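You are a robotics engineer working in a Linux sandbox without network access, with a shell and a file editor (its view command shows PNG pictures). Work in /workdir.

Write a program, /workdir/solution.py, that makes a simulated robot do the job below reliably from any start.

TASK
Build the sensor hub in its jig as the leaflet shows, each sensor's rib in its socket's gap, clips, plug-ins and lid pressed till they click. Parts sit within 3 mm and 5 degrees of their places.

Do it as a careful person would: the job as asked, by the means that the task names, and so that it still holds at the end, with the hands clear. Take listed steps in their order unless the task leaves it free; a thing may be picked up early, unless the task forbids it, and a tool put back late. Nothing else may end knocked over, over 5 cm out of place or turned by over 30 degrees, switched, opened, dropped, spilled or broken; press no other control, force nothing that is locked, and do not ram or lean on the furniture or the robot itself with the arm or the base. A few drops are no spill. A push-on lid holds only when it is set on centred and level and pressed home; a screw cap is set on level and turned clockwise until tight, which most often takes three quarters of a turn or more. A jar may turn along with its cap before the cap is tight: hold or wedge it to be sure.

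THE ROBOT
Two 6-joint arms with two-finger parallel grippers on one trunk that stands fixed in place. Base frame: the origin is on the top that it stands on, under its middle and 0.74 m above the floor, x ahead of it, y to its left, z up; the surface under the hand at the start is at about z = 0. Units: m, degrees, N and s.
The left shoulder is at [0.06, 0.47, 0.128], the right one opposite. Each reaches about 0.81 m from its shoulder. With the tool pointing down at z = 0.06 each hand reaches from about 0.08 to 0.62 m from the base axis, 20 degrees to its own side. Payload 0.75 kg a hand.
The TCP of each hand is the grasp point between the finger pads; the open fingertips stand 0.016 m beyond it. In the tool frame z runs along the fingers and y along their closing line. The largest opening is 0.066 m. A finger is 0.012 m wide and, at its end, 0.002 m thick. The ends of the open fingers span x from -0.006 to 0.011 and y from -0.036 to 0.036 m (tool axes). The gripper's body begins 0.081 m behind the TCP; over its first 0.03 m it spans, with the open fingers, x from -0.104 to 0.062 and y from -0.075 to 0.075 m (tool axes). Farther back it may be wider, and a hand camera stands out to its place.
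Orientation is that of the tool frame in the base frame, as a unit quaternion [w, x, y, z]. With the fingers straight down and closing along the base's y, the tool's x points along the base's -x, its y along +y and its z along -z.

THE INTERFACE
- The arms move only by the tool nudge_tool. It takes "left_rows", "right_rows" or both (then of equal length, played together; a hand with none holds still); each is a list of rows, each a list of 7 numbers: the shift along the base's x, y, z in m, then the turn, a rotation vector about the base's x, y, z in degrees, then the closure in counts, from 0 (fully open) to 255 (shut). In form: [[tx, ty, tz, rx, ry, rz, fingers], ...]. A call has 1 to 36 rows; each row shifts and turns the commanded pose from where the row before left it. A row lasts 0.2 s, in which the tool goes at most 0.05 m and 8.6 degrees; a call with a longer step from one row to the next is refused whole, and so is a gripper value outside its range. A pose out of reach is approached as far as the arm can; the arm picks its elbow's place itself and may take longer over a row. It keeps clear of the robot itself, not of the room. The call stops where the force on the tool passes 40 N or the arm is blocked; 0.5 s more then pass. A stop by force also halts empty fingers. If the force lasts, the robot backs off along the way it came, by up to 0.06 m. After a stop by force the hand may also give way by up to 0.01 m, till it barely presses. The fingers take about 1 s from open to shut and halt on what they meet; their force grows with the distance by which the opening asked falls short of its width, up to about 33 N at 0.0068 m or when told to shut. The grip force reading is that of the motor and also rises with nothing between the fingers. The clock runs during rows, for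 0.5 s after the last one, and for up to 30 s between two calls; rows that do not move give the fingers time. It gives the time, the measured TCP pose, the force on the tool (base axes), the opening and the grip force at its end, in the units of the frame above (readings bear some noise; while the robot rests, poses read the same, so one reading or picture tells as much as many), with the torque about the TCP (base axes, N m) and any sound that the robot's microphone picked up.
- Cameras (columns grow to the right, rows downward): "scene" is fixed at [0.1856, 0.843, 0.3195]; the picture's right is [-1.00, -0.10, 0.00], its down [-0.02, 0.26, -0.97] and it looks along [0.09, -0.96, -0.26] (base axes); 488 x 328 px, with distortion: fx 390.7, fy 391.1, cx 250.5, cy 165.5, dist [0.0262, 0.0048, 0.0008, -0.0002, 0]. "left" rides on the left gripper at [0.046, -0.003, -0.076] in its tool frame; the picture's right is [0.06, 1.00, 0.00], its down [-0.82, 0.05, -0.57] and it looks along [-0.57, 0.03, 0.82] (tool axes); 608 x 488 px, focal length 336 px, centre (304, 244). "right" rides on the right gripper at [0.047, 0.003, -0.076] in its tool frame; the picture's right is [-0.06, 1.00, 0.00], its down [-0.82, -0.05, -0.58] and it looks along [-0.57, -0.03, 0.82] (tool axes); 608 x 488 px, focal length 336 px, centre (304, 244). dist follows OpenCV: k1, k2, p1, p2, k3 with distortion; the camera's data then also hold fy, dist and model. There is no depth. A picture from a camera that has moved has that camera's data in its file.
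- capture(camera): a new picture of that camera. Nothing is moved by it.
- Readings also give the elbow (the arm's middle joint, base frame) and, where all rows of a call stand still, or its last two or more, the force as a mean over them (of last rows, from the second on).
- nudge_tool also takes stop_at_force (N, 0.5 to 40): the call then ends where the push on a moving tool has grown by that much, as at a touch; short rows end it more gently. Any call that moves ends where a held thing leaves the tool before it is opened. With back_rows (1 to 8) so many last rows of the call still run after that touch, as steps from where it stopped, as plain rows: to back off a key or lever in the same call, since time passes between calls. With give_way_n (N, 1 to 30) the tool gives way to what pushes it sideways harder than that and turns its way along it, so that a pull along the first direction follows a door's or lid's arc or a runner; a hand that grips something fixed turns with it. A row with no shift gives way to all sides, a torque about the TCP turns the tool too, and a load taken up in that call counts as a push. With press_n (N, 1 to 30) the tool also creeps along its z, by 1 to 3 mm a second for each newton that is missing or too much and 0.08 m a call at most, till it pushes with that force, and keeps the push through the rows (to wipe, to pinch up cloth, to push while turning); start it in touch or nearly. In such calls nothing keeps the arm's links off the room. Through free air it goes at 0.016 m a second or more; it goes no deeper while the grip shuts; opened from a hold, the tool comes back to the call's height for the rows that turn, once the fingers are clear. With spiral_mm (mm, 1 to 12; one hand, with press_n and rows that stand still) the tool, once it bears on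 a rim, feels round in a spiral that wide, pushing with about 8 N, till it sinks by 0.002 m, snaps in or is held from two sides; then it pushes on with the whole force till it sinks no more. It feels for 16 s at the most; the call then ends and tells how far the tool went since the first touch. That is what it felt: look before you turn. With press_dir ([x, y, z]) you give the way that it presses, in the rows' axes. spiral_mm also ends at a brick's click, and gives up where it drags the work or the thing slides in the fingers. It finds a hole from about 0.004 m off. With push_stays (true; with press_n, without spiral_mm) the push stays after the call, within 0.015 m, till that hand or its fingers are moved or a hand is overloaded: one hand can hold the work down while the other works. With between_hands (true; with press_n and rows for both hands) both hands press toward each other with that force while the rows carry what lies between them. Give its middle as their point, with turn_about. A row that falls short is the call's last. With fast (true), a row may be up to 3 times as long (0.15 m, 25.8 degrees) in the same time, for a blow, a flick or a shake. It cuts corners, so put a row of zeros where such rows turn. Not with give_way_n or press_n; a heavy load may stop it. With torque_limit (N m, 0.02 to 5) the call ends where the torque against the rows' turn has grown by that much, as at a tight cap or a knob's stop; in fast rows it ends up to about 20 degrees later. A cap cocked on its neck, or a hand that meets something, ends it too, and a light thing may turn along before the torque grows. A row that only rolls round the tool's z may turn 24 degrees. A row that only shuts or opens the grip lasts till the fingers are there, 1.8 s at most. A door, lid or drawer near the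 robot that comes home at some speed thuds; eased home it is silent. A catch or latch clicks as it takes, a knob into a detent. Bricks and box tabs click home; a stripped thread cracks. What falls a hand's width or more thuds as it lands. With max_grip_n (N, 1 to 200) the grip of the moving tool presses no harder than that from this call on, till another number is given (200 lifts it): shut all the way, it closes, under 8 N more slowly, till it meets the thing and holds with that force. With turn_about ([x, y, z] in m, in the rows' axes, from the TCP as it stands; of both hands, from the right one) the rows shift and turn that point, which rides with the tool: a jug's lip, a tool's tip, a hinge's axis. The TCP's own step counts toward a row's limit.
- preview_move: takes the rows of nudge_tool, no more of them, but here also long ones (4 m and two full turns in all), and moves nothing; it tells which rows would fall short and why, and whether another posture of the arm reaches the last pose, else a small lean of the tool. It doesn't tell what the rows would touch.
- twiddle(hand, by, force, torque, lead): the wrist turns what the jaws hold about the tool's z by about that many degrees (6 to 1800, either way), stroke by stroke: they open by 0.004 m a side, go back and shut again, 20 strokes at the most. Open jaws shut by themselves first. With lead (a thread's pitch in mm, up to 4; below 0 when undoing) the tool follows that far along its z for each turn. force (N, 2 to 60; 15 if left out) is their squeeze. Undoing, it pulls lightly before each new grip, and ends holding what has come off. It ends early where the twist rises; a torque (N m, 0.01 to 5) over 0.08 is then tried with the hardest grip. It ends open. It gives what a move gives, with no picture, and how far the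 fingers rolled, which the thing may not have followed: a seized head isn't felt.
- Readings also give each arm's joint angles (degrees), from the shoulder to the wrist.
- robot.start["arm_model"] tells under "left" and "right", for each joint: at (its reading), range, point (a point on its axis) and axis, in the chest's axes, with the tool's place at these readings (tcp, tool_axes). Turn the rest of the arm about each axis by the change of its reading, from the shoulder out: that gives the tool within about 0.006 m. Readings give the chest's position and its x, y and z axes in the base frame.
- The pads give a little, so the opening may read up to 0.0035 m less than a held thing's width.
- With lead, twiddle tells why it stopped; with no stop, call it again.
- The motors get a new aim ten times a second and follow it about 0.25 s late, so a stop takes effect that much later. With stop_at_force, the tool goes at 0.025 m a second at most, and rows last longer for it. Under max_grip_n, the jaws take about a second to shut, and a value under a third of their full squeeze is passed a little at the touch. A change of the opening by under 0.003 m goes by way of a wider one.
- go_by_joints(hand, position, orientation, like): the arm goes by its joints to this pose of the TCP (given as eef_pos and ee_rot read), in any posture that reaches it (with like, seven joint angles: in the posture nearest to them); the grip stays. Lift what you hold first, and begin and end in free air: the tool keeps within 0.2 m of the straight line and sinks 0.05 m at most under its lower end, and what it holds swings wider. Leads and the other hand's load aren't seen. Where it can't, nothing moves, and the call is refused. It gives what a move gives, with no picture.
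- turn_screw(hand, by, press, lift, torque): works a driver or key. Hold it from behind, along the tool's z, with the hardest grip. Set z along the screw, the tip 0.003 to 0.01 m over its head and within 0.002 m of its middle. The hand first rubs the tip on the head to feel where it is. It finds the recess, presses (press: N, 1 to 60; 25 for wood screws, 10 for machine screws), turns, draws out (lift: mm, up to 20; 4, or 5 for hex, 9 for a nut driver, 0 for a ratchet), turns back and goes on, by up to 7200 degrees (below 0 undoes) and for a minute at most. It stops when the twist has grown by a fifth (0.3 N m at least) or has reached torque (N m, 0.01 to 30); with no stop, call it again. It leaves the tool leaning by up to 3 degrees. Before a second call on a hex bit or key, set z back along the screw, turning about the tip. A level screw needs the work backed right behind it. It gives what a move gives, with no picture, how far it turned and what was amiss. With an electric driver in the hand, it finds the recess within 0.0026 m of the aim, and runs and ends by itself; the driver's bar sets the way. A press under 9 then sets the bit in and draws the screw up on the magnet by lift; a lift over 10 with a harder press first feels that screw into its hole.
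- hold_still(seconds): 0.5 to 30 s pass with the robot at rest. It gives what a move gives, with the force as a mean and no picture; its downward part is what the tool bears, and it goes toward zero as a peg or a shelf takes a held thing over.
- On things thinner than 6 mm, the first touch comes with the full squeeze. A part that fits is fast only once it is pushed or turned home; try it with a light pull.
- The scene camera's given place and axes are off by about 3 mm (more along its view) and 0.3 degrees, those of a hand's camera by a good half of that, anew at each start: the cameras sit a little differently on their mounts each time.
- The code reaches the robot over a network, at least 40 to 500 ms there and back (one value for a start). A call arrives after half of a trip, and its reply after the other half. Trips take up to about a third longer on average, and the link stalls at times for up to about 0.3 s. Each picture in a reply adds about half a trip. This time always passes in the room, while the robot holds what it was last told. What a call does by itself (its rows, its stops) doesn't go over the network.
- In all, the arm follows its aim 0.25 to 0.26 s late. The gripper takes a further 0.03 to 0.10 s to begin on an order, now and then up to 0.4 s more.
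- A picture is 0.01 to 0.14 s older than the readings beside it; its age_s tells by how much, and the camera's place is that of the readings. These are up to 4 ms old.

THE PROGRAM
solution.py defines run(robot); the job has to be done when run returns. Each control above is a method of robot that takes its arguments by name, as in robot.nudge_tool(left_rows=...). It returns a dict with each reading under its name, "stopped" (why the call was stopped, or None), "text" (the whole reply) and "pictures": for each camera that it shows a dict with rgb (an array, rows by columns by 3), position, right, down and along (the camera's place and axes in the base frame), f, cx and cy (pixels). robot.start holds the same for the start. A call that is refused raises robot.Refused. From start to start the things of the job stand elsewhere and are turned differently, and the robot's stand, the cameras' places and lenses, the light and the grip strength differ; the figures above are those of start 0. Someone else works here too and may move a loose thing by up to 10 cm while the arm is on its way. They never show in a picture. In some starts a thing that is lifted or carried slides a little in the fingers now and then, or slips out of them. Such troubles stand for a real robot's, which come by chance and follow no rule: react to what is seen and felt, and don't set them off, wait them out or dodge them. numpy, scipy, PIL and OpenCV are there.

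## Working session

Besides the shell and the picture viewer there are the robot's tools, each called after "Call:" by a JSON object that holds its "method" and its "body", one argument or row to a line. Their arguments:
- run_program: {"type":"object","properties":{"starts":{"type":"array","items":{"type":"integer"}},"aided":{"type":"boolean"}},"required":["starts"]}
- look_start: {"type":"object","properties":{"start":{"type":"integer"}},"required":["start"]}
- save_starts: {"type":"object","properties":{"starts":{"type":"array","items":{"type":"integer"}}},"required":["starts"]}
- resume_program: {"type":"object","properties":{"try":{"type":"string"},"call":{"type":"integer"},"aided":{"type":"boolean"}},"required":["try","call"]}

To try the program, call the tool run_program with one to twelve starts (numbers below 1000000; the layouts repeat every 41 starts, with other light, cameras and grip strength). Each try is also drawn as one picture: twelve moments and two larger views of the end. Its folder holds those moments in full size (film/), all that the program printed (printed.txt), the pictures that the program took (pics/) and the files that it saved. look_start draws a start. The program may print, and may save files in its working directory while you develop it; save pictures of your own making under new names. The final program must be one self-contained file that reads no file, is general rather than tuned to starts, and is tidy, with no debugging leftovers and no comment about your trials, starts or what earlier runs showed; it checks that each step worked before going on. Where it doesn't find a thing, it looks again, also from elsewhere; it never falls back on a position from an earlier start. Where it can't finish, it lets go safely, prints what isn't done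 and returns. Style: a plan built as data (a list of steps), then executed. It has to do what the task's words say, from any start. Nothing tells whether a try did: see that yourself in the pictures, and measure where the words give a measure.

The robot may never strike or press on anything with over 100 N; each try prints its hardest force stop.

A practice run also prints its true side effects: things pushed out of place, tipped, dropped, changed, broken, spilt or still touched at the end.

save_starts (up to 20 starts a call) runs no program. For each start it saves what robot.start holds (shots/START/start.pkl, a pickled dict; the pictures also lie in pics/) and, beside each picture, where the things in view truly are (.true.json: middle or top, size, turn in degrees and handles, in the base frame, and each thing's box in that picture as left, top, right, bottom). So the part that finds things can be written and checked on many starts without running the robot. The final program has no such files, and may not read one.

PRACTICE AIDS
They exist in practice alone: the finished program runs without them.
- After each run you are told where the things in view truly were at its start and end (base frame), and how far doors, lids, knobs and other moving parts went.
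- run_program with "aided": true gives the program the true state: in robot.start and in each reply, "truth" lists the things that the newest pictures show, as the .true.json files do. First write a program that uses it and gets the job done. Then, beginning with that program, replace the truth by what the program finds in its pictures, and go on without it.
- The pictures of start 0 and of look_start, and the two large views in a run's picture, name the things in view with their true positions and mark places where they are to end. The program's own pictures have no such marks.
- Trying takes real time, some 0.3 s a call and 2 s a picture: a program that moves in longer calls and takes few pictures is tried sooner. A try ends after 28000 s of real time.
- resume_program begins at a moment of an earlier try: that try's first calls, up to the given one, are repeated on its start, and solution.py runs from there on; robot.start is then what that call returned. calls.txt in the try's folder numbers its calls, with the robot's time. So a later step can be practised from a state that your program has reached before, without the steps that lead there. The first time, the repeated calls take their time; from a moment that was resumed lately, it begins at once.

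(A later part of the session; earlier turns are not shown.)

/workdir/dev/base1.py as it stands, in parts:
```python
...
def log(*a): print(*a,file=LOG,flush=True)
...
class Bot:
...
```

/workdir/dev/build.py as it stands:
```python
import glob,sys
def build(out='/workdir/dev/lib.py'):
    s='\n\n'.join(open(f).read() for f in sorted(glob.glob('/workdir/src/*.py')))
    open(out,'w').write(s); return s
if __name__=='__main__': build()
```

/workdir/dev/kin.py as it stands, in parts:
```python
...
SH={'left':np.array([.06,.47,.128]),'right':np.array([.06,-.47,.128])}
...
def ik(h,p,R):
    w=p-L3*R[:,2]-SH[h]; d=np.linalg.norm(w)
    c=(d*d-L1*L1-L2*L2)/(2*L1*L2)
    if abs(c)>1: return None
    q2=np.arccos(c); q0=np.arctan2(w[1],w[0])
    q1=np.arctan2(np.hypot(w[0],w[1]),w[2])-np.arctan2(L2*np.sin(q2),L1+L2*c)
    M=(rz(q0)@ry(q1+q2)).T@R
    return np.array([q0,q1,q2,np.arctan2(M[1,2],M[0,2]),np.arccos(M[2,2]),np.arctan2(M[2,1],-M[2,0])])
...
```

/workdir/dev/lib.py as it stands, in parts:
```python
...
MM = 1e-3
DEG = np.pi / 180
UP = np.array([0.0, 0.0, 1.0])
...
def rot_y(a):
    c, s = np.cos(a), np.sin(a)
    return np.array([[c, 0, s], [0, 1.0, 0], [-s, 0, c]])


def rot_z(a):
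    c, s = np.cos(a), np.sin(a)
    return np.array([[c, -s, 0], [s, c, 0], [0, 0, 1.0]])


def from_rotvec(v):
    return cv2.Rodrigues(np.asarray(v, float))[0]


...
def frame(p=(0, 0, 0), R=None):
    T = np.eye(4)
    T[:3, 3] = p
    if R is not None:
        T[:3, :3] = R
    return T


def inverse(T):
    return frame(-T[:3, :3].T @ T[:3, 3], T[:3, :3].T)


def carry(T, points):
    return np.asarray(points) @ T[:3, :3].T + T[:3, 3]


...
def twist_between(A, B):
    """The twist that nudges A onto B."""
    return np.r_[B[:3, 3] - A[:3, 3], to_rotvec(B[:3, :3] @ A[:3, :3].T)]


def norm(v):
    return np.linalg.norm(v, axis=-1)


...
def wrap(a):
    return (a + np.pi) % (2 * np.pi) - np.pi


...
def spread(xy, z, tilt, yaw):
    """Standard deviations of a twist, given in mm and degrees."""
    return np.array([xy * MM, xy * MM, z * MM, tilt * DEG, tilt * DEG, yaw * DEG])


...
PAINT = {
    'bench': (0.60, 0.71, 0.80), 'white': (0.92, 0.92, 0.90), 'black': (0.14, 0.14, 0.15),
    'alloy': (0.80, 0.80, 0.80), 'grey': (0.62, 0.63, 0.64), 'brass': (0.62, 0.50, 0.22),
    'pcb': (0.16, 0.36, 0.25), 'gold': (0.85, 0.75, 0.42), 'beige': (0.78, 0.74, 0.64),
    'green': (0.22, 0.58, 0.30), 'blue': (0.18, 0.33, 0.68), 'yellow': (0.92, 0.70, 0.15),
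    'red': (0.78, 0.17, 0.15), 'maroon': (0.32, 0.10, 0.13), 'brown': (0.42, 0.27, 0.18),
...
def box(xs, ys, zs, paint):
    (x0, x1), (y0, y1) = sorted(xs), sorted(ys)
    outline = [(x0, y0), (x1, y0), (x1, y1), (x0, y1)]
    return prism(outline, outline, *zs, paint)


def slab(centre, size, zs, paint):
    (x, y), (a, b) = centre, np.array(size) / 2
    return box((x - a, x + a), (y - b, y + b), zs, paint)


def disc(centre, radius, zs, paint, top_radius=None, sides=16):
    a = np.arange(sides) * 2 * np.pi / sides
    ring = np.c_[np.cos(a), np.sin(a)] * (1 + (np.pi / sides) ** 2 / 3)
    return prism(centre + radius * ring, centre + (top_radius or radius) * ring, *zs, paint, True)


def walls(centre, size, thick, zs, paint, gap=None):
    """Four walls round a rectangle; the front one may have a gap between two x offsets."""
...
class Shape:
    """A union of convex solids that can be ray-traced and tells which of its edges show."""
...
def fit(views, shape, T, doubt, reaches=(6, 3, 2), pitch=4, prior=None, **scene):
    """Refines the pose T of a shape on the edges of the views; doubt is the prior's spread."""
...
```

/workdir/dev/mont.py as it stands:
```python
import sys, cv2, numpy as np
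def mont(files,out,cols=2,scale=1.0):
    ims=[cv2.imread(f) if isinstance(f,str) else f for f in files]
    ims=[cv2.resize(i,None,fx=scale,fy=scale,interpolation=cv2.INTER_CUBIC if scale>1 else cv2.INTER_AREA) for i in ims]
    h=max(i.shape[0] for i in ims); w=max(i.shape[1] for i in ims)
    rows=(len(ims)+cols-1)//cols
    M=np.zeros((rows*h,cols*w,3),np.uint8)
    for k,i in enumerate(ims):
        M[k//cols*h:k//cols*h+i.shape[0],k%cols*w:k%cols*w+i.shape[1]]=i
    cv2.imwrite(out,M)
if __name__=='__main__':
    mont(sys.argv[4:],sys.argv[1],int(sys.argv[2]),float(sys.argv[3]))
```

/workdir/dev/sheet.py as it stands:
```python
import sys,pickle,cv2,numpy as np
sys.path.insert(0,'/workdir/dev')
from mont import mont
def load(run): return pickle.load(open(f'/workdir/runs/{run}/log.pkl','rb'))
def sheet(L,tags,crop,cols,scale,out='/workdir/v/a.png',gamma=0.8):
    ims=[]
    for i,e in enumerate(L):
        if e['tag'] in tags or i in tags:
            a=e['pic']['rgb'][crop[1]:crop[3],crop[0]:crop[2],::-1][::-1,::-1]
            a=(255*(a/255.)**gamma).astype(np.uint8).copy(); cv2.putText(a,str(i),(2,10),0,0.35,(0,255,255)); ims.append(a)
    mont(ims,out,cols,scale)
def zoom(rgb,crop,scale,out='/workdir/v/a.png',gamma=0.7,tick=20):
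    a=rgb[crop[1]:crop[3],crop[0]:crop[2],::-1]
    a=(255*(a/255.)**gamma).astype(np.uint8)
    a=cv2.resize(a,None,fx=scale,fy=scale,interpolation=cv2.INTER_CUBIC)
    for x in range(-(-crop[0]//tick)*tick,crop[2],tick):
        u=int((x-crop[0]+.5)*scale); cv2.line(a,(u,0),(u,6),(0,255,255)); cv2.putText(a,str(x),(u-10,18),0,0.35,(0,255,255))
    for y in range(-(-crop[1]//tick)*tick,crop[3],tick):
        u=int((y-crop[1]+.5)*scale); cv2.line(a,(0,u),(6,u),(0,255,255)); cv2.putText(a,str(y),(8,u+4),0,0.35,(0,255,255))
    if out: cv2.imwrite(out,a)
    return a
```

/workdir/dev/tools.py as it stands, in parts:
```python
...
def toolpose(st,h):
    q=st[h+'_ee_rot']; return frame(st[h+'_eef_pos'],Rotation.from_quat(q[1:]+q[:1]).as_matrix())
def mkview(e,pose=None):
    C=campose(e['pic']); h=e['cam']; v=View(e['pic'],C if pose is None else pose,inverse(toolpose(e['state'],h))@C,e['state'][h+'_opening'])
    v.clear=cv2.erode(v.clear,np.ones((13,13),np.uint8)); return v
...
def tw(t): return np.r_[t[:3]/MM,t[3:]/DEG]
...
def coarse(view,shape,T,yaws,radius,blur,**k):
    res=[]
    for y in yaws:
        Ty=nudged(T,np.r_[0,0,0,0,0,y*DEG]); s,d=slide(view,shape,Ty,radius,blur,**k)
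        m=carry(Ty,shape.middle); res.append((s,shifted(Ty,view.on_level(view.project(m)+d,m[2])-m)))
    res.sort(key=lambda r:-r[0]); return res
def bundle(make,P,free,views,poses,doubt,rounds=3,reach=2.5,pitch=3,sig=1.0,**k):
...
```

Call:
{"method": "run_program", "body": {
  "starts": [1,2,3,43,14]
}}

```text
start 1: the program ran to its end; ended at 172 s after 81 calls; force stops 0; side effects: none; picture: runs/007_start1/film.png
truly, at the start (base frame, m): hub board middle [0.416, 0.146, 0.012], turned -97.0 degrees; white spacer middle [0.374, 0.032, 0.007], turned -80.0 degrees; white spacer middle [0.118, 0.019, 0.007], turned -77.0 degrees; white spacer middle [0.151, 0.182, 0.007], turned 34.0 degrees; white spacer middle [0.418, 0.283, 0.007], turned -11.0 degrees; yellow board clip middle [0.225, 0.269, 0.011], turned 178.0 degrees; yellow board clip middle [0.362, -0.063, 0.007], turned -134.0 degrees; yellow board clip middle [0.111, -0.097, 0.007], turned -101.0 degrees; yellow board clip middle [0.315, 0.363, 0.007], turned 125.0 degrees; flex sensor middle [0.415, -0.048, 0.018], turned 157.0 degrees; flex sensor middle [0.454, -0.002, 0.018], turned -53.0 degrees; flex sensor middle [0.268, -0.489, 0.018], turned 0.0 degrees; flex sensor middle [0.083, -0.171, 0.018], turned -88.0 degrees; blue relay middle [0.486, -0.324, 0.012], turned -65.0 degrees; blue relay middle [0.074, -0.118, 0.012], turned 94.0 degrees; green terminal block middle [0.039, -0.213, 0.01], turned 20.0 degrees
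truly, at the end (base frame, m): hub board middle [0.416, 0.146, 0.012], turned -97.0 degrees; white spacer middle [0.374, 0.032, 0.007], turned -80.0 degrees; white spacer middle [0.118, 0.019, 0.007], turned -77.0 degrees; white spacer middle [0.151, 0.182, 0.007], turned 34.0 degrees; white spacer middle [0.418, 0.283, 0.007], turned -11.0 degrees; yellow board clip middle [0.225, 0.269, 0.011], turned 178.0 degrees; yellow board clip middle [0.362, -0.063, 0.007], turned -134.0 degrees; yellow board clip middle [0.111, -0.097, 0.007], turned -101.0 degrees; yellow board clip middle [0.315, 0.363, 0.007], turned 125.0 degrees; flex sensor middle [0.415, -0.048, 0.018], turned 157.0 degrees; flex sensor middle [0.454, -0.002, 0.018], turned -53.0 degrees; flex sensor middle [0.268, -0.489, 0.018], turned 0.0 degrees; flex sensor middle [0.083, -0.171, 0.018], turned -88.0 degrees; blue relay middle [0.074, -0.118, 0.012], turned 94.0 degrees; green terminal block middle [0.039, -0.213, 0.01], turned 20.0 degrees; hub lid middle [0.407, -0.199, 0.033], turned 73.0 degrees

start 2: the program ran to its end; ended at 125 s after 57 calls; force stops 0; side effects: none; picture: runs/007_start2/film.png
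truly, at the start (base frame, m): hub board middle [0.45, 0.16, 0.012], turned -90.0 degrees; white spacer middle [0.298, 0.272, 0.011], turned -17.0 degrees; white spacer middle [0.54, 0.252, 0.007], turned 161.0 degrees; white spacer middle [0.151, -0.004, 0.007], turned -8.0 degrees; white spacer middle [0.153, 0.328, 0.007], turned -46.0 degrees; yellow board clip middle [0.487, 0.042, 0.007], turned 157.0 degrees; yellow board clip middle [0.412, 0.017, 0.007], turned -44.0 degrees; yellow board clip middle [0.065, 0.025, 0.007], turned -169.0 degrees; yellow board clip middle [0.134, 0.138, 0.007], turned 66.0 degrees; flex sensor middle [0.171, -0.418, 0.022], turned -174.0 degrees; flex sensor middle [0.351, -0.342, 0.018], turned 150.0 degrees; flex sensor middle [0.265, -0.25, 0.022], turned -102.0 degrees; flex sensor middle [0.244, -0.311, 0.022], turned 8.0 degrees; blue relay middle [0.487, -0.009, 0.012], turned 72.0 degrees; blue relay middle [0.436, -0.139, 0.012], turned -154.0 degrees; red fuse middle [0.382, -0.064, 0.007], turned 63.0 degrees
truly, at the end (base frame, m): hub board middle [0.445, 0.171, 0.012], turned -88.0 degrees; white spacer middle [0.298, 0.272, 0.011], turned -17.0 degrees; white spacer middle [0.54, 0.252, 0.007], turned 161.0 degrees; white spacer middle [0.151, -0.004, 0.007], turned -8.0 degrees; white spacer middle [0.153, 0.328, 0.007], turned -46.0 degrees; yellow board clip middle [0.487, 0.042, 0.007], turned 157.0 degrees; yellow board clip middle [0.412, 0.017, 0.007], turned -44.0 degrees; yellow board clip middle [0.065, 0.025, 0.007], turned -169.0 degrees; yellow board clip middle [0.218, 0.099, 0.007], turned 67.0 degrees; flex sensor middle [0.171, -0.418, 0.022], turned -174.0 degrees; flex sensor middle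 [0.351, -0.342, 0.018], turned 150.0 degrees; flex sensor middle [0.265, -0.25, 0.022], turned -102.0 degrees; flex sensor middle [0.244, -0.311, 0.022], turned 8.0 degrees; blue relay middle [0.487, -0.009, 0.012], turned 72.0 degrees; blue relay middle [0.436, -0.139, 0.012], turned -154.0 degrees; hub lid middle [0.455, -0.275, 0.033], turned -90.0 degrees

start 3: the program ran to its end; ended at 475 s after 238 calls; force stops 0; side effects: none; picture: runs/007_start3/film.png
truly, at the start (base frame, m): hub board middle [0.406, 0.098, 0.012], turned 77.0 degrees; white spacer middle [0.114, 0.238, 0.007], turned -64.0 degrees; white spacer middle [0.402, 0.392, 0.007], turned -176.0 degrees; yellow board clip middle [0.43, 0.223, 0.007], turned -74.0 degrees; yellow board clip middle [0.131, -0.042, 0.007], turned 120.0 degrees; yellow board clip middle [0.145, 0.118, 0.007], turned 150.0 degrees; flex sensor middle [0.078, -0.157, 0.018], turned -124.0 degrees; flex sensor middle [0.391, -0.298, 0.018], turned 85.0 degrees; flex sensor middle [0.324, -0.271, 0.018], turned -3.0 degrees; flex sensor middle [0.044, -0.075, 0.018], turned 22.0 degrees; blue relay middle [0.287, -0.379, 0.012], turned -34.0 degrees; blue relay middle [0.481, -0.022, 0.012], turned 132.0 degrees; green terminal block middle [0.041, -0.352, 0.01], turned 41.0 degrees; red fuse middle [0.414, -0.029, 0.002], turned -88.0 degrees; hub lid middle [0.405, -0.175, 0.033], turned -90.0 degrees; hub base middle [0.245, 0.05, 0.023], turned -90.0 degrees
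truly, at the end (base frame, m): hub board middle [0.406, 0.098, 0.012], turned 77.0 degrees; white spacer middle [0.114, 0.238, 0.007], turned -64.0 degrees; white spacer middle [0.311, 0.298, 0.011], turned -83.0 degrees; yellow board clip middle [0.43, 0.223, 0.007], turned -74.0 degrees; yellow board clip middle [0.131, -0.042, 0.007], turned 120.0 degrees; yellow board clip middle [0.145, 0.118, 0.007], turned 150.0 degrees; flex sensor middle [0.078, -0.157, 0.018], turned -124.0 degrees; flex sensor middle [0.391, -0.298, 0.018], turned 85.0 degrees; flex sensor middle [0.324, -0.271, 0.018], turned -3.0 degrees; flex sensor middle [0.044, -0.075, 0.018], turned 22.0 degrees; blue relay middle [0.287, -0.379, 0.012], turned -34.0 degrees; blue relay middle [0.481, -0.022, 0.012], turned 132.0 degrees; green terminal block middle [0.041, -0.352, 0.01], turned 41.0 degrees; red fuse middle [0.414, -0.029, 0.002], turned -88.0 degrees; hub lid middle [0.405, -0.175, 0.033], turned -90.0 degrees; spacer tray middle [0.257, 0.359, 0.005], turned -96.0 degrees

start 43: the program ran to its end; ended at 358 s after 238 calls; force stops 0; side effects: none; picture: runs/007_start43/film.png
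truly, at the start (base frame, m): hub board middle [0.45, 0.16, 0.012], turned -90.0 degrees; white spacer middle [0.298, 0.272, 0.011], turned -17.0 degrees; white spacer middle [0.54, 0.251, 0.007], turned 161.0 degrees; white spacer middle [0.151, -0.004, 0.007], turned -8.0 degrees; yellow board clip middle [0.412, 0.017, 0.007], turned -44.0 degrees; yellow board clip middle [0.065, 0.025, 0.007], turned -169.0 degrees; flex sensor middle [0.171, -0.418, 0.022], turned -174.0 degrees; flex sensor middle [0.351, -0.342, 0.018], turned 150.0 degrees; flex sensor middle [0.265, -0.25, 0.022], turned -102.0 degrees; flex sensor middle [0.244, -0.311, 0.022], turned 8.0 degrees; blue relay middle [0.487, -0.009, 0.012], turned 72.0 degrees; blue relay middle [0.436, -0.139, 0.012], turned -154.0 degrees; green terminal block middle [0.541, -0.302, 0.01], turned -37.0 degrees; red fuse middle [0.382, -0.064, 0.007], turned 63.0 degrees; hub lid middle [0.455, -0.275, 0.033], turned -90.0 degrees; hub base middle [0.295, -0.05, 0.023], turned -90.0 degrees
truly, at the end (base frame, m): hub board middle [0.45, 0.16, 0.012], turned -90.0 degrees; yellow board clip middle [0.412, 0.017, 0.007], turned -44.0 degrees; flex sensor middle [0.171, -0.418, 0.022], turned -174.0 degrees; flex sensor middle [0.351, -0.342, 0.018], turned 150.0 degrees; flex sensor middle [0.265, -0.25, 0.022], turned -102.0 degrees; flex sensor middle [0.244, -0.311, 0.022], turned 8.0 degrees; blue relay middle [0.487, -0.009, 0.012], turned 72.0 degrees; blue relay middle [0.436, -0.139, 0.012], turned -154.0 degrees; green terminal block middle [0.541, -0.302, 0.01], turned -37.0 degrees; red fuse middle [0.382, -0.064, 0.007], turned 63.0 degrees; hub lid middle [0.455, -0.275, 0.033], turned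 -90.0 degrees; plug-in tray middle [0.228, -0.328, 0.005], turned -99.0 degrees; spacer tray middle [0.31, 0.239, 0.005], turned -93.0 degrees

start 14: the program ran to its end; ended at 357 s after 236 calls; force stops 0; side effects: none; picture: runs/007_start14/film.png
truly, at the start (base frame, m): hub board middle [0.406, 0.207, 0.012], turned -88.0 degrees; white spacer middle [0.095, 0.172, 0.007], turned 153.0 degrees; white spacer middle [0.336, 0.31, 0.007], turned -89.0 degrees; yellow board clip middle [0.323, 0.205, 0.007], turned -155.0 degrees; yellow board clip middle [0.334, 0.271, 0.007], turned -9.0 degrees; yellow board clip middle [0.418, 0.045, 0.007], turned -46.0 degrees; flex sensor middle [0.432, -0.044, 0.018], turned 179.0 degrees; flex sensor middle [0.086, -0.036, 0.018], turned -85.0 degrees; flex sensor middle [0.319, -0.147, 0.018], turned -177.0 degrees; flex sensor middle [0.239, -0.478, 0.018], turned -133.0 degrees; blue relay middle [0.383, -0.38, 0.012], turned 154.0 degrees; blue relay middle [0.351, 0.029, 0.012], turned -17.0 degrees; green terminal block middle [0.071, -0.253, 0.01], turned -133.0 degrees; red fuse middle [0.191, -0.186, 0.006], turned -31.0 degrees; hub lid middle [0.405, -0.225, 0.033], turned -90.0 degrees; hub base middle [0.245, 0.0, 0.023], turned -90.0 degrees
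truly, at the end (base frame, m): hub board middle [0.406, 0.207, 0.012], turned -88.0 degrees; white spacer middle [0.095, 0.172, 0.007], turned 153.0 degrees; flex sensor middle [0.432, -0.044, 0.018], turned 179.0 degrees; flex sensor middle [0.086, -0.036, 0.018], turned -85.0 degrees; flex sensor middle [0.319, -0.147, 0.018], turned -177.0 degrees; blue relay middle [0.383, -0.38, 0.012], turned 154.0 degrees; blue relay middle [0.351, 0.029, 0.012], turned -17.0 degrees; green terminal block middle [0.071, -0.253, 0.01], turned -133.0 degrees; red fuse middle [0.191, -0.186, 0.006], turned -31.0 degrees; hub lid middle [0.405, -0.225, 0.033], turned -90.0 degrees; plug-in tray middle [0.246, -0.273, 0.005], turned -86.0 degrees; spacer tray middle [0.24, 0.265, 0.005], turned -90.0 degrees
```

```bash
cd /workdir; for d in runs/007*; do grep cap $d/log.txt | sed -n '1p;$p' | tr '\n' ' '; grep -v "None\|cap" $d/log.txt|cut -c1-220; echo; done
cd dev; cat > ba_jig2.py <<'E'
from tools import *
import kin
lib.PAINT['floor']=(.53,.54,.55)
P=dict(px=110.5,py=78.6,pz=8,bx0=85.4,bx1=95.7,by0=56.3,by1=66.7,bxi=60.6,byi=35.4,bz=11.8,fz=14,sz=13,lx=81,ly=52,lt=3,lz=20.5,sr=2.1,sc=34,st=.9,sx=56,sy=36,so=46,wx=104,wy=72,wr=4.3,top=38,ox=85,oy=56,lbx=81.5,lby=52.5)
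def make(p):
    g=type('o',(),p)
    s=[slab((0,0),(2*g.px,2*g.py),(0,g.pz),'alloy'),slab((0,0),(2*g.lx-2,2*g.ly-2),(8,g.fz),'floor')]+walls((0,0),(2*g.ox,2*g.oy),5,(8,g.sz),'grey')+walls((0,0),(2*g.lx,2*g.ly),g.lt,(10,g.lz),'grey')
    for a in (-1,1):
        for b in (-1,1):
            s+=[box((a*g.bx0,a*g.bx1),(b*g.byi,b*g.by1),(g.pz,g.bz),'black'),box((a*g.bxi,a*g.bx0),(b*g.by0,b*g.by1),(g.pz,g.bz),'black'),disc((a*g.wx,b*g.wy),g.wr,(8,8.3),'dark')]
    for c in [(-g.sx,-g.sy),(-g.sx,g.sy),(g.so,-g.sy),(g.sx,g.sy)]:
        s+=[disc(c,g.sr,(g.fz,g.sc),'brass',sides=12),disc(c,g.sr,(g.sc,g.top),'brass',g.st,12)]
    return s
sh=Shape(make(P)); views=[];poses=[];meta=[]
for s,J in ((3,(.245,.05)),(43,(.295,-.05)),(14,(.245,0))):
    T=frame((*J,0),rot_z(-90*DEG))
    for e in load(f'007_start{s}'):
        if e['tag'] not in('jig','fine'): continue
        v=mkview(e); c=coarse(v,sh,T,range(-6,7,3),44,4)
        f=max((fit([v],sh,x[1],spread(20,10,5,5),(12,8,5,3),8) for x in c[:2]),key=lambda f:f.score); v.layers={}
        if f.score>.4: views.append(v); poses.append(f.pose); meta.append((s,e['cam'],e['tag'],T,e['state']))
        else: print('bad',s,e['cam'],f.score)
for s in (3,43,14):
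  for h in ('left','right'):
    I=[i for i,m in enumerate(meta) if m[:3]==(s,h,'jig')]
    print(s,h); Q,_=bundle(make,P,[k for k in P if k not in('pz','sx','lbx','lby')],[views[i] for i in I],[poses[i] for i in I],spread(20,10,5,5),4,2)
out=[]
for v,T,m in zip(views,poses,meta):
    f=fit([v],sh,T,spread(20,10,5,5),(2,2),2); out.append((*m,v.pose,m[3]@inverse(f.pose)@v.pose,f.information))
pickle.dump(out,open('kin_data.pkl','wb'))
E
python3 ba_jig2.py | grep -v scores
```

```text
cap 0 sensor 5.35 11:28:43 cap 38 handl 1.24 11:30:47 
cap 0 jig 1.08 11:29:38 cap 93 fine 3.81 11:33:36 unreachable right [np.float64(0.2662273239830435), np.float64(0.03640264576012046), 0.11]

cap 0 board 3.82 11:28:36 cap 26 grip 0.66 11:30:00 
cap 0 jig 6.09 11:28:43 cap 93 fine 0.78 11:33:32 
cap 0 jig 1.44 11:28:49 cap 93 fine 0.85 11:33:03 
bad 3 right 0.35562788879783747
bad 43 left 0.39049834726806365
bad 43 left 0.3922197961508442
bad 43 right 0.3742000589518221
3 left
px=110.50, py=78.56, bx0=84.91, bx1=95.66, by0=56.35, by1=66.62, bxi=60.48, byi=35.52, bz=11.46, fz=14.11, sz=12.76, lx=81.47, ly=52.50, lt=3.76, lz=20.42, sr=1.98, sc=34.51(±0.2), st=0.93, sy=36.00, so=45.97, wx=103.81, wy=71.74, wr=4.32, top=37.99, ox=84.96, oy=55.96
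3 right
px=110.52, py=78.54, bx0=85.14, bx1=95.67, by0=56.04, by1=66.71, bxi=60.55, byi=35.44, bz=11.45, fz=14.07, sz=12.36, lx=81.10, ly=52.13, lt=3.36, lz=20.40, sr=2.03, sc=34.28(±0.2), st=0.88, sy=35.97, so=46.04, wx=103.81, wy=71.79, wr=4.29, top=37.92, ox=85.06, oy=56.02
43 left
px=110.50, py=78.56, bx0=85.00, bx1=95.69, by0=55.95, by1=66.68, bxi=60.52, byi=35.41, bz=11.46, fz=14.06, sz=12.56, lx=80.76, ly=51.79, lt=3.01, lz=20.52, sr=2.02, sc=34.41, st=0.93, sy=35.98, so=46.05, wx=103.81, wy=71.91, wr=4.29, top=37.81, ox=85.08, oy=56.00
43 right
px=110.53, py=78.60, bx0=85.27, bx1=95.85, by0=56.21, by1=66.84, bxi=60.37, byi=35.31, bz=11.41, fz=14.18, sz=12.83, lx=80.98, ly=52.02, lt=3.20, lz=20.55, sr=2.09, sc=34.47(±0.2), st=0.91, sy=35.98, so=46.05, wx=103.80, wy=71.91, wr=4.26, top=38.42(±0.2), ox=84.99, oy=56.04
14 left
px=110.49, py=78.59, bx0=85.11, bx1=95.67, by0=56.11, by1=66.65, bxi=60.45, byi=35.37, bz=11.23, fz=14.24, sz=12.96, lx=81.45, ly=52.50, lt=3.73, lz=20.30, sr=1.97, sc=34.11(±0.2), st=0.93, sy=36.01, so=46.05, wx=103.71, wy=71.77, wr=4.30, top=37.91(±0.2), ox=84.91, oy=55.94
14 right
px=110.60, py=78.66, bx0=85.02(±0.3), bx1=95.66, by0=56.24, by1=66.72, bxi=60.56, byi=35.40, bz=11.50, fz=14.30(±0.2), sz=12.89, lx=81.38, ly=52.43, lt=3.62, lz=20.41, sr=2.01, sc=34.24(±0.2), st=0.96, sy=36.01, so=46.02, wx=103.79, wy=71.87, wr=4.30, top=38.27(±0.2), ox=84.98, oy=56.05
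```

```bash
cd /workdir/dev; cat > kinfit.py <<'E'
from tools import *
import kin
from scipy.optimize import least_squares
D=pickle.load(open('kin_data.pkl','rb'))
def chain(h,q):
    R1=rot_z(q[0]); R2=R1@rot_y(q[1]); e=kin.SH[h]+kin.L1*R2[:,2]; R3=R2@rot_y(q[2]); w=e+kin.L2*R3[:,2]; R4=R3@rot_z(q[3]); R6=R4@rot_y(q[4])@rot_z(q[5])
    return np.array([kin.SH[h],kin.SH[h],e,w,w,w]),np.array([UP,R1[:,1],R1[:,1],R3[:,2],R4[:,1],R6[:,2]]),frame(w+kin.L3*R6[:,2],R6)
def grav(h,q):
    P,A,T=chain(h,q); ms=[(.8,(P[1]+P[2])/2,1),(.75,(P[2]+P[3])/2,2),(.8,carry(T,[-.005,0,-.12]),5)]
    return np.array([sum(m*9.8*A[j]@np.cross(c-P[j],-UP) for m,c,k in ms if k>=j) for j in range(6)])
if __name__=='__main__':
 for s in (3,43,14):
  for h in ('left','right'):
    d=[x for x in D if x[:2]==(s,h)]
    X0=np.mean([inverse(toolpose(x[4],h))@x[5] for x in d],0)
    Fs=[x[5]@inverse(X0) for x in d]; Q=[kin.ik(h,F[:3,3],F[:3,:3]) for F in Fs]; G=[grav(h,q) for q in Q]
    tr=np.array([x[2]=='jig' for x in d]); True_=[x[6]@inverse(X0) for x in d]
    def res(x,mode):
        return np.array([tw(twist_between(chain(h,q+x[:6]*DEG+(x[12:18]*g*DEG if mode else 0)+(x[18:24]*np.tanh(g/.02)*DEG if mode>1 else 0))[2]@frame(x[6:9]*MM,from_rotvec(x[9:12]*DEG)),T)) for q,g,T in zip(Q,G,True_)])
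    print(s,h,'raw',np.sqrt((res(np.zeros(24),0)[tr]**2).mean(0)))
    for mode in (0,1,2):
        r=least_squares(lambda x:np.r_[(res(x,mode)[tr]*[1,1,1,3,3,3]).ravel(),x/np.r_[[5]*9,[.2]*3,[5]*12]],np.zeros(24),loss='soft_l1')
        e=res(r.x,mode); print('  ',mode,np.sqrt((e[tr]**2).mean(0)),'fine sd',e[~tr].std(0),*(r.x.reshape(4,6) if mode==2 else []))
E
python3 kinfit.py
```

```text
3 left raw [5.   4.01 4.19 1.65 2.27 0.92]
   0 [0.6  2.32 1.6  0.38 0.15 0.07] fine sd [0.11 0.13 0.12 0.01 0.04 0.01]
   1 [0.62 2.36 1.29 0.38 0.14 0.06] fine sd [0.11 0.13 0.12 0.01 0.05 0.01]
   2 [0.62 2.34 1.28 0.39 0.15 0.06] fine sd [0.11 0.13 0.11 0.01 0.04 0.01] [-0.48  0.42 -0.38  2.82  0.32 -0.17] [ 0.01 -2.37  0.46  0.06  0.04 -0.  ] [ 0.   -0.07  0.19 -0.81 -0.46 -0.  ] [ 0.    0.42 -0.38 -0.02  0.03 -0.1 ]
3 right raw [3.58 2.26 3.87 1.13 1.49 0.61]
   0 [2.64 1.96 1.08 0.55 0.52 0.32] fine sd [0.11 0.13 0.13 0.02 0.03 0.02]
   1 [2.64 1.83 0.72 0.6  0.5  0.31] fine sd [0.11 0.15 0.17 0.01 0.03 0.02]
   2 [2.64 1.82 0.72 0.6  0.5  0.3 ] fine sd [0.11 0.16 0.18 0.02 0.03 0.02] [ 0.44  0.48 -1.51 -1.58 -0.49  1.11] [ 0.96 -0.45 -2.99  0.27 -0.07  0.  ] [-0.   -0.03  0.89 -1.16 -0.65 -0.  ] [-0.    0.48 -1.51 -0.   -0.04  0.17]
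43 left raw [2.88 1.95 1.55 1.45 2.25 0.76]
   0 [0.58 1.22 0.79 0.13 0.16 0.04] fine sd [0.14 0.17 0.17 0.01 0.03 0.01]
   1 [0.5  1.18 0.46 0.16 0.17 0.05] fine sd [0.14 0.16 0.14 0.02 0.03 0.01]
   2 [0.5  1.18 0.46 0.16 0.17 0.05] fine sd [0.14 0.16 0.14 0.02 0.03 0.01] [-0.68  0.9  -0.47  2.58  0.37 -0.16] [ 0.41  1.96 -3.86  0.08 -0.01 -0.  ] [-0.   -0.1   0.02 -0.96 -0.3   0.  ] [-0.    0.9  -0.47 -0.03  0.01  0.06]
43 right raw [1.88 5.73 3.5  0.66 3.08 2.92]
   0 [0.36 1.78 0.3  0.14 0.17 0.1 ] fine sd [0.36 3.52 0.95 0.74 0.52 0.6 ]
   1 [0.34 1.77 0.28 0.14 0.17 0.08] fine sd [0.36 3.52 0.96 0.74 0.52 0.6 ]
   2 [0.33 1.71 0.28 0.14 0.17 0.08] fine sd [0.36 3.52 0.96 0.74 0.51 0.6 ] [ 1.6   0.04  0.24 -3.13 -1.19 -0.79] [-1.18  0.06  0.76 -0.14 -0.15 -0.  ] [ 0.    0.02 -0.13  0.35  1.73 -0.01] [-0.    0.04  0.24  0.01 -0.14 -0.09]
14 left raw [2.59 1.47 1.48 1.07 1.19 1.06]
   0 [0.6  0.54 0.5  0.13 0.24 0.07] fine sd [0.15 0.11 0.11 0.03 0.06 0.02]
   1 [0.59 0.5  0.36 0.15 0.21 0.08] fine sd [0.16 0.11 0.1  0.03 0.06 0.02]
   2 [0.59 0.51 0.37 0.15 0.21 0.08] fine sd [0.15 0.11 0.1  0.03 0.06 0.02] [-0.2   0.35 -0.19  1.41  0.55 -1.46] [ 0.38 -0.62 -1.56 -0.25 -0.05 -0.  ] [-0.   -0.05 -0.01 -0.55  0.1  -0.  ] [ 0.    0.35 -0.19 -0.01 -0.03 -0.24]
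14 right raw [2.88 5.32 5.07 1.12 1.2  1.28]
   0 [1.66 0.44 1.34 0.23 0.54 0.28] fine sd [0.95 5.47 3.1  1.04 0.63 0.71]
   1 [1.65 0.45 0.8  0.26 0.53 0.28] fine sd [0.95 5.47 3.1  1.03 0.63 0.71]
   2 [1.66 0.45 0.8  0.26 0.53 0.28] fine sd [0.95 5.47 3.1  1.03 0.63 0.71] [-0.74  0.48 -0.8   0.57  1.67  0.47] [ 2.46  1.53 -4.68 -0.05 -0.1   0.  ] [-0.   -0.09  0.31 -0.44 -0.97 -0.  ] [-0.    0.48 -0.8   0.02 -0.02 -0.07]
```

```bash
cd /workdir/dev; cat > plot.py <<'E'
import cv2,numpy as np
def plot(series,title='',size=(310,220)):
    a=np.full((size[1],size[0],3),255,np.uint8)
    X=np.concatenate([s[0] for s in series]);Y=np.concatenate([s[1] for s in series]); x0,x1,y0,y1=X.min(),X.max(),Y.min(),Y.max()
    f=lambda x,y:(int(20+(x-x0)/(x1-x0+1e-9)*(size[0]-30)),int(size[1]-20-(y-y0)/(y1-y0+1e-9)*(size[1]-40)))
    cv2.line(a,f(0,y0),f(0,y1),(200,200,200)); cv2.line(a,f(x0,0),f(x1,0),(200,200,200))
    for s,c in zip(series,[(0,0,255),(255,0,0),(0,160,0),(0,0,0),(200,0,200),(0,160,160)]):
        for x,y in zip(*s): cv2.circle(a,f(x,y),2,c,-1)
    cv2.putText(a,f'{title} y[{y0:.2f},{y1:.2f}]',(3,12),0,.4,0); cv2.putText(a,f'x[{x0:.2f},{x1:.2f}]',(3,size[1]-4),0,.4,0); cv2.rectangle(a,(0,0),(size[0]-1,size[1]-1),0)
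    return a
E
cat > kinfit2.py <<'E'
from kinfit import *
from plot import plot
ims=[]
for s,h,m in ((3,'left',(0,-2.37,.46)),(3,'right',(.96,-.45,-2)),(43,'left',(.4,2,-3)),(14,'right',(2.4,1.5,-3))):
    d=[x for x in D if x[:3]==(s,h,'jig')]
    X0=np.mean([inverse(toolpose(x[4],h))@x[5] for x in d],0)
    Fs=[x[5]@inverse(X0) for x in d]; Q=np.array([kin.ik(h,F[:3,3],F[:3,:3]) for F in Fs]); G=np.array([grav(h,q) for q in Q])
    Tr=[x[6]@inverse(frame(np.array(m)*MM)@X0) for x in d]
    dq=np.array([wrap(kin.ik(h,F[:3,3],F[:3,:3])-q)/DEG for F,q in zip(Tr,Q)])
    for j in range(6): ims.append(plot([(G[:,j] if j else Q[:,5],dq[:,j])],f'{s}{h} j{j}'))
mont(ims,'/workdir/v/a.png',6)
E
python3 kinfit2.py
```

```text
Traceback (most recent call last):
  File "/workdir/dev/kinfit2.py", line 9, in <module>
    dq=np.array([wrap(kin.ik(h,F[:3,3],F[:3,:3])-q)/DEG for F,q in zip(Tr,Q)])
                      ~~~~~~~~~~~~~~~~~~~~~~~~~~^~
TypeError: unsupported operand type(s) for -: 'NoneType' and 'float'
```

View /workdir/v/a.png

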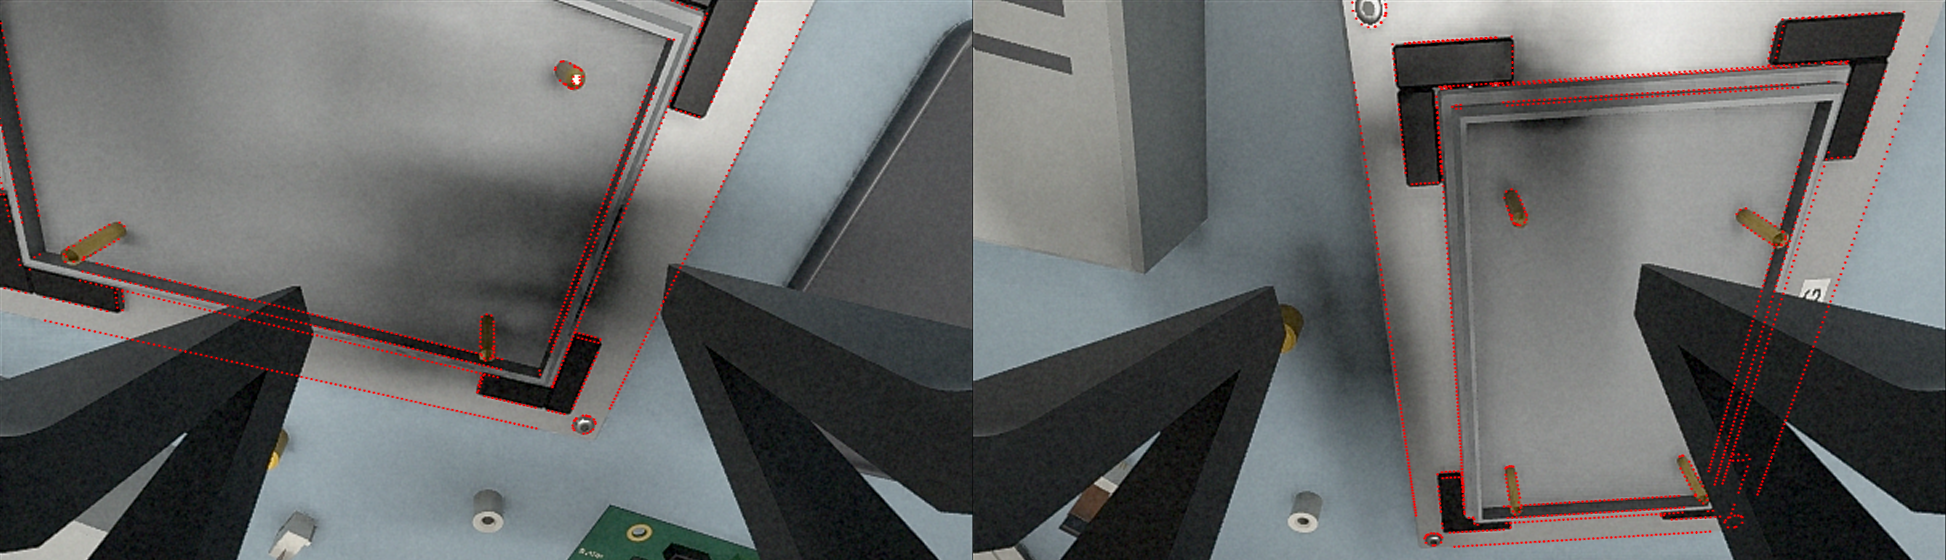

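```bash
cd /workdir/dev; cat > kinfit2.py <<'E'
from kinfit import *
def skew(v): return np.array([[0,-v[2],v[1]],[v[2],0,-v[0]],[-v[1],v[0],0]])
def design(h,q):
    P,A,T=chain(h,q); p=T[:3,3]; R=T[:3,:3]; g=grav(h,q)
    J=np.r_[np.cross(A,p-P).T*DEG/MM,A.T]
    Z=np.zeros((3,3))
    return np.c_[J,np.r_[R,Z],np.r_[Z,R],J*g,np.r_[np.eye(3),Z],np.r_[-skew(p-P[0])*DEG/MM,np.eye(3)],J*np.tanh(g/.02),J*np.sin(q),J*np.cos(q)]
for s in (3,43,14):
  for h in ('left','right'):
    d=[x for x in D if x[:3]==(s,h,'jig')]
    X0=np.mean([inverse(toolpose(x[4],h))@x[5] for x in d],0)
    Fs=[x[5]@inverse(X0) for x in d]; Q=np.array([kin.ik(h,F[:3,3],F[:3,:3]) for F in Fs])
    Y=np.array([tw(twist_between(F,x[6]@inverse(X0))) for F,x in zip(Fs,d)]); A=np.array([design(h,q) for q in Q]); print(s,h)
    for n in (12,18,24,30,42):
        w=np.ones(len(Y)); S=np.array([.3,.3,.3,.07,.07,.07]); pr=np.r_[[3]*9,[1]*3,[1]*6,[3]*3,[1]*3,[1]*18][:n]
        for it in range(10):
            B=(A[:,:,:n]/S[:,None]*w[:,None,None]).reshape(-1,n); y=(Y/S*w[:,None]).ravel()
            x=np.linalg.solve(B.T@B+np.diag(pr**-2.),B.T@y); e=Y-A[:,:,:n]@x; w=1/np.sqrt(1+((e/S)**2).mean(1)/2)
        print('  ',n,'med',np.median(abs(e),0),'n>1.2mm',(norm(e[:,:3])>1.2).sum(),*(x.reshape(-1,6) if n==24 else []))
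E
python3 kinfit2.py
```

```text
3 left
   12 med [0.23 0.43 0.5  0.05 0.1  0.03] n>1.2mm 8
   18 med [0.19 0.24 0.17 0.04 0.08 0.04] n>1.2mm 4
   24 med [0.14 0.24 0.14 0.06 0.06 0.02] n>1.2mm 2 [-0.76  0.4   0.74  2.84  0.36 -0.49] [-0.14 -2.5   2.16  0.07  0.07 -0.05] [ 0.   -0.02 -0.09  0.2   0.01 -0.14] [ 3.68 -1.43  0.58 -0.39 -0.19 -0.08]
   30 med [0.15 0.24 0.14 0.06 0.06 0.02] n>1.2mm 2
   42 med [0.14 0.21 0.15 0.04 0.05 0.02] n>1.2mm 2
3 right
   12 med [0.32 0.38 0.65 0.09 0.11 0.03] n>1.2mm 5
   18 med [0.25 0.25 0.45 0.1  0.08 0.04] n>1.2mm 4
   24 med [0.28 0.15 0.2  0.05 0.08 0.04] n>1.2mm 1 [ 0.27  1.02  1.54 -1.17 -0.43  0.88] [ 0.92 -0.43 -1.18  0.24 -0.07  0.1 ] [ 0.   -0.   -0.24  0.3  -0.5  -0.08] [ 0.82  2.48 -1.37  0.84 -0.8   0.03]
   30 med [0.27 0.2  0.19 0.05 0.08 0.03] n>1.2mm 1
   42 med [0.19 0.13 0.21 0.04 0.07 0.03] n>1.2mm 1
43 left
   12 med [0.37 0.66 0.3  0.07 0.1  0.03] n>1.2mm 8
   18 med [0.38 0.5  0.23 0.09 0.1  0.02] n>1.2mm 6
   24 med [0.14 0.15 0.18 0.05 0.1  0.03] n>1.2mm 3 [-0.56  0.49  0.29  2.43  0.25 -0.1 ] [ 0.46  2.08 -0.29  0.13 -0.07 -0.01] [ 0.   -0.01 -0.02  0.23 -0.28  0.04] [ 0.88 -3.4   1.12 -0.14 -0.35 -0.06]
   30 med [0.16 0.13 0.15 0.05 0.1  0.04] n>1.2mm 3
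   42 med [0.16 0.13 0.12 0.04 0.09 0.04] n>1.2mm 3
43 right
   12 med [0.23 0.29 0.21 0.1  0.1  0.05] n>1.2mm 1
   18 med [0.23 0.29 0.17 0.1  0.09 0.05] n>1.2mm 2
   24 med [0.13 0.14 0.11 0.05 0.05 0.02] n>1.2mm 1 [ 0.95  0.73 -0.15 -2.82 -1.09 -1.27] [-1.15 -0.11 -0.52 -0.13 -0.19 -0.14] [ 0.    0.03  0.01  0.41 -0.2  -0.1 ] [-3.42  1.57 -1.7   0.42 -0.61  0.11]
   30 med [0.14 0.15 0.11 0.05 0.05 0.02] n>1.2mm 1
   42 med [0.14 0.13 0.09 0.05 0.06 0.02] n>1.2mm 1
14 left
   12 med [0.3  0.36 0.32 0.12 0.16 0.04] n>1.2mm 6
   18 med [0.29 0.35 0.25 0.12 0.16 0.03] n>1.2mm 4
   24 med [0.38 0.26 0.14 0.09 0.09 0.02] n>1.2mm 2 [-0.44  0.71 -0.42  1.6   0.54 -1.59] [ 0.1  -0.58  0.91 -0.24 -0.04 -0.18] [ 0.    0.03  0.15  0.86 -0.06 -0.08] [ 2.43 -1.28  0.58 -1.13 -0.19 -0.05]
   30 med [0.36 0.28 0.14 0.09 0.1  0.02] n>1.2mm 2
   42 med [0.3  0.25 0.17 0.09 0.08 0.02] n>1.2mm 2
14 right
   12 med [0.4  0.34 0.4  0.12 0.14 0.04] n>1.2mm 5
   18 med [0.4  0.32 0.4  0.17 0.12 0.04] n>1.2mm 3
   24 med [0.42 0.16 0.22 0.04 0.09 0.02] n>1.2mm 2 [-0.22  0.61 -0.54  0.32  1.78  0.85] [ 2.42  1.69 -2.2   0.03 -0.2   0.09] [ 0.    0.    0.13  0.98 -0.25 -0.03] [ 4.03  0.91  0.31  0.91  0.   -0.02]
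   30 med [0.42 0.16 0.22 0.04 0.09 0.02] n>1.2mm 3
   42 med [0.23 0.15 0.14 0.05 0.09 0.03] n>1.2mm 2
```

```bash
cd /workdir/dev
cat > hyst.py <<'E'
from kinfit import *
from plot import plot
ims=[]
for s,h in ((3,'left'),(43,'right'),(14,'left')):
    M=[m for m in pickle.load(open(f'../runs/007_start{s}/moves.pkl','rb')) if m[0]==h]
    qc=np.array([kin.ik(h,m[1],m[2]) for m in M]); qm=np.array([kin.ik(h,toolpose(m[3],h)[:3,3],toolpose(m[3],h)[:3,:3]) for m in M])
    print(s,h,'big: lag sd',((qc-qm)/DEG)[:26].std(0),'mean',((qc-qm)/DEG)[:26].mean(0))
    I=slice(-43,-2)
    for j in range(5):
        a=plot([((qc[I,j]-qc[I,j].mean())/DEG,(qm[I,j]-qc[I,j].mean())/DEG)],f'{s}{h} j{j}'); 
        a=plot([(np.arange(41),(qc[I,j]-qc[I,j].mean())/DEG),(np.arange(41),(qm[I,j]-qc[I,j].mean())/DEG)],f'{s}{h} j{j}',(380,260))
        ims.append(a)
mont(ims,'/workdir/v/a.png',5)
E
python3 hyst.py; grep -v cap ../runs/007_start14/log.txt | sed -n '32,44p' | cut -c1-170
```

```text
3 left big: lag sd [0.38 0.77 0.73 0.86 0.8  0.62] mean [ 0.03 -0.64  0.12  0.05 -0.47 -0.24]
43 right big: lag sd [0.46 1.19 1.58 0.86 1.44 0.6 ] mean [ 0.03 -0.53  0.08 -0.18 -0.74  0.01]
14 left big: lag sd [0.43 1.16 1.45 0.82 1.5  0.72] mean [-0.34 -1.02  1.38  0.34 -1.66 -0.48]
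left t 143.5 to [0.24   0.0308 0.0757] err mm [ 0.2  4.1 -0. ] deg [ 0.   0.9 -0.2] F [-2.6, 4.4, -0.5] 0.0661 None 1
left t 144.5 to [0.24   0.03   0.0776] err mm [0.6 4.1 0.1] deg [ 0.   0.9 -0.2] F [-2.1, 4.5, -1.1] 0.0661 None 2
left t 145.3 to [0.2408 0.03   0.0799] err mm [-0.   3.5 -0. ] deg [ 0.   0.9 -0.2] F [-1.9, 4.5, -1.9] 0.0661 None 1
left t 146.3 to [0.2416 0.0315 0.0811] err mm [-0.7  2.8 -1.4] deg [ 0.2  1.  -0.1] F [-0.8, 3.1, -0.9] 0.0661 None 2
left t 147.1 to [0.2414 0.0313 0.0811] err mm [-0.4  2.9 -1.2] deg [ 0.2  1.  -0.1] F [-0.7, 2.4, -1.2] 0.0661 None 1
left t 148.1 to [0.2397 0.0308 0.0824] err mm [ 1.2  3.6 -2.4] deg [ 0.2  1.1 -0.1] F [-0.3, 0.2, -0.8] 0.0661 None 2
left t 148.9 to [0.2462 0.0262 0.0845] err mm [-0.1  3.4  1.8] deg [-0.3  0.8 -0.1] F [-3.2, 5.6, -0.6] 0.0661 None 1
left t 149.9 to [0.2447 0.0272 0.0855] err mm [1.6 2.2 1.2] deg [-0.3  0.8 -0.1] F [-1.0, 2.6, -0.8] 0.0661 None 2
left t 150.7 to [0.2466 0.0259 0.0856] err mm [-0.3  3.6  1.1] deg [-0.2  0.9 -0.1] F [-1.5, 5.5, -0.7] 0.0661 None 1
left t 151.7 to [0.2463 0.0276 0.0862] err mm [0.3 1.6 0.6] deg [-0.2  0.8 -0.1] F [-1.6, 3.6, 0.4] 0.0661 None 2
left t 152.5 to [0.247  0.0284 0.0891] err mm [ 0.1  2.4 -2.2] deg [ 0.   0.9 -0.1] F [-1.1, 1.0, -0.8] 0.0661 None 1
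left t 153.5 to [0.248  0.0298 0.0878] err mm [ 0.6  1.5 -0.7] deg [ 0.   0.9 -0.1] F [-0.1, -0.1, -0.1] 0.0661 None 2
left t 154.3 to [0.2491 0.0279 0.0892] err mm [-0.4  2.9 -0.9] deg [ 0.   0.9 -0.1] F [-1.6, 6.0, -1.6] 0.0661 None 1
```

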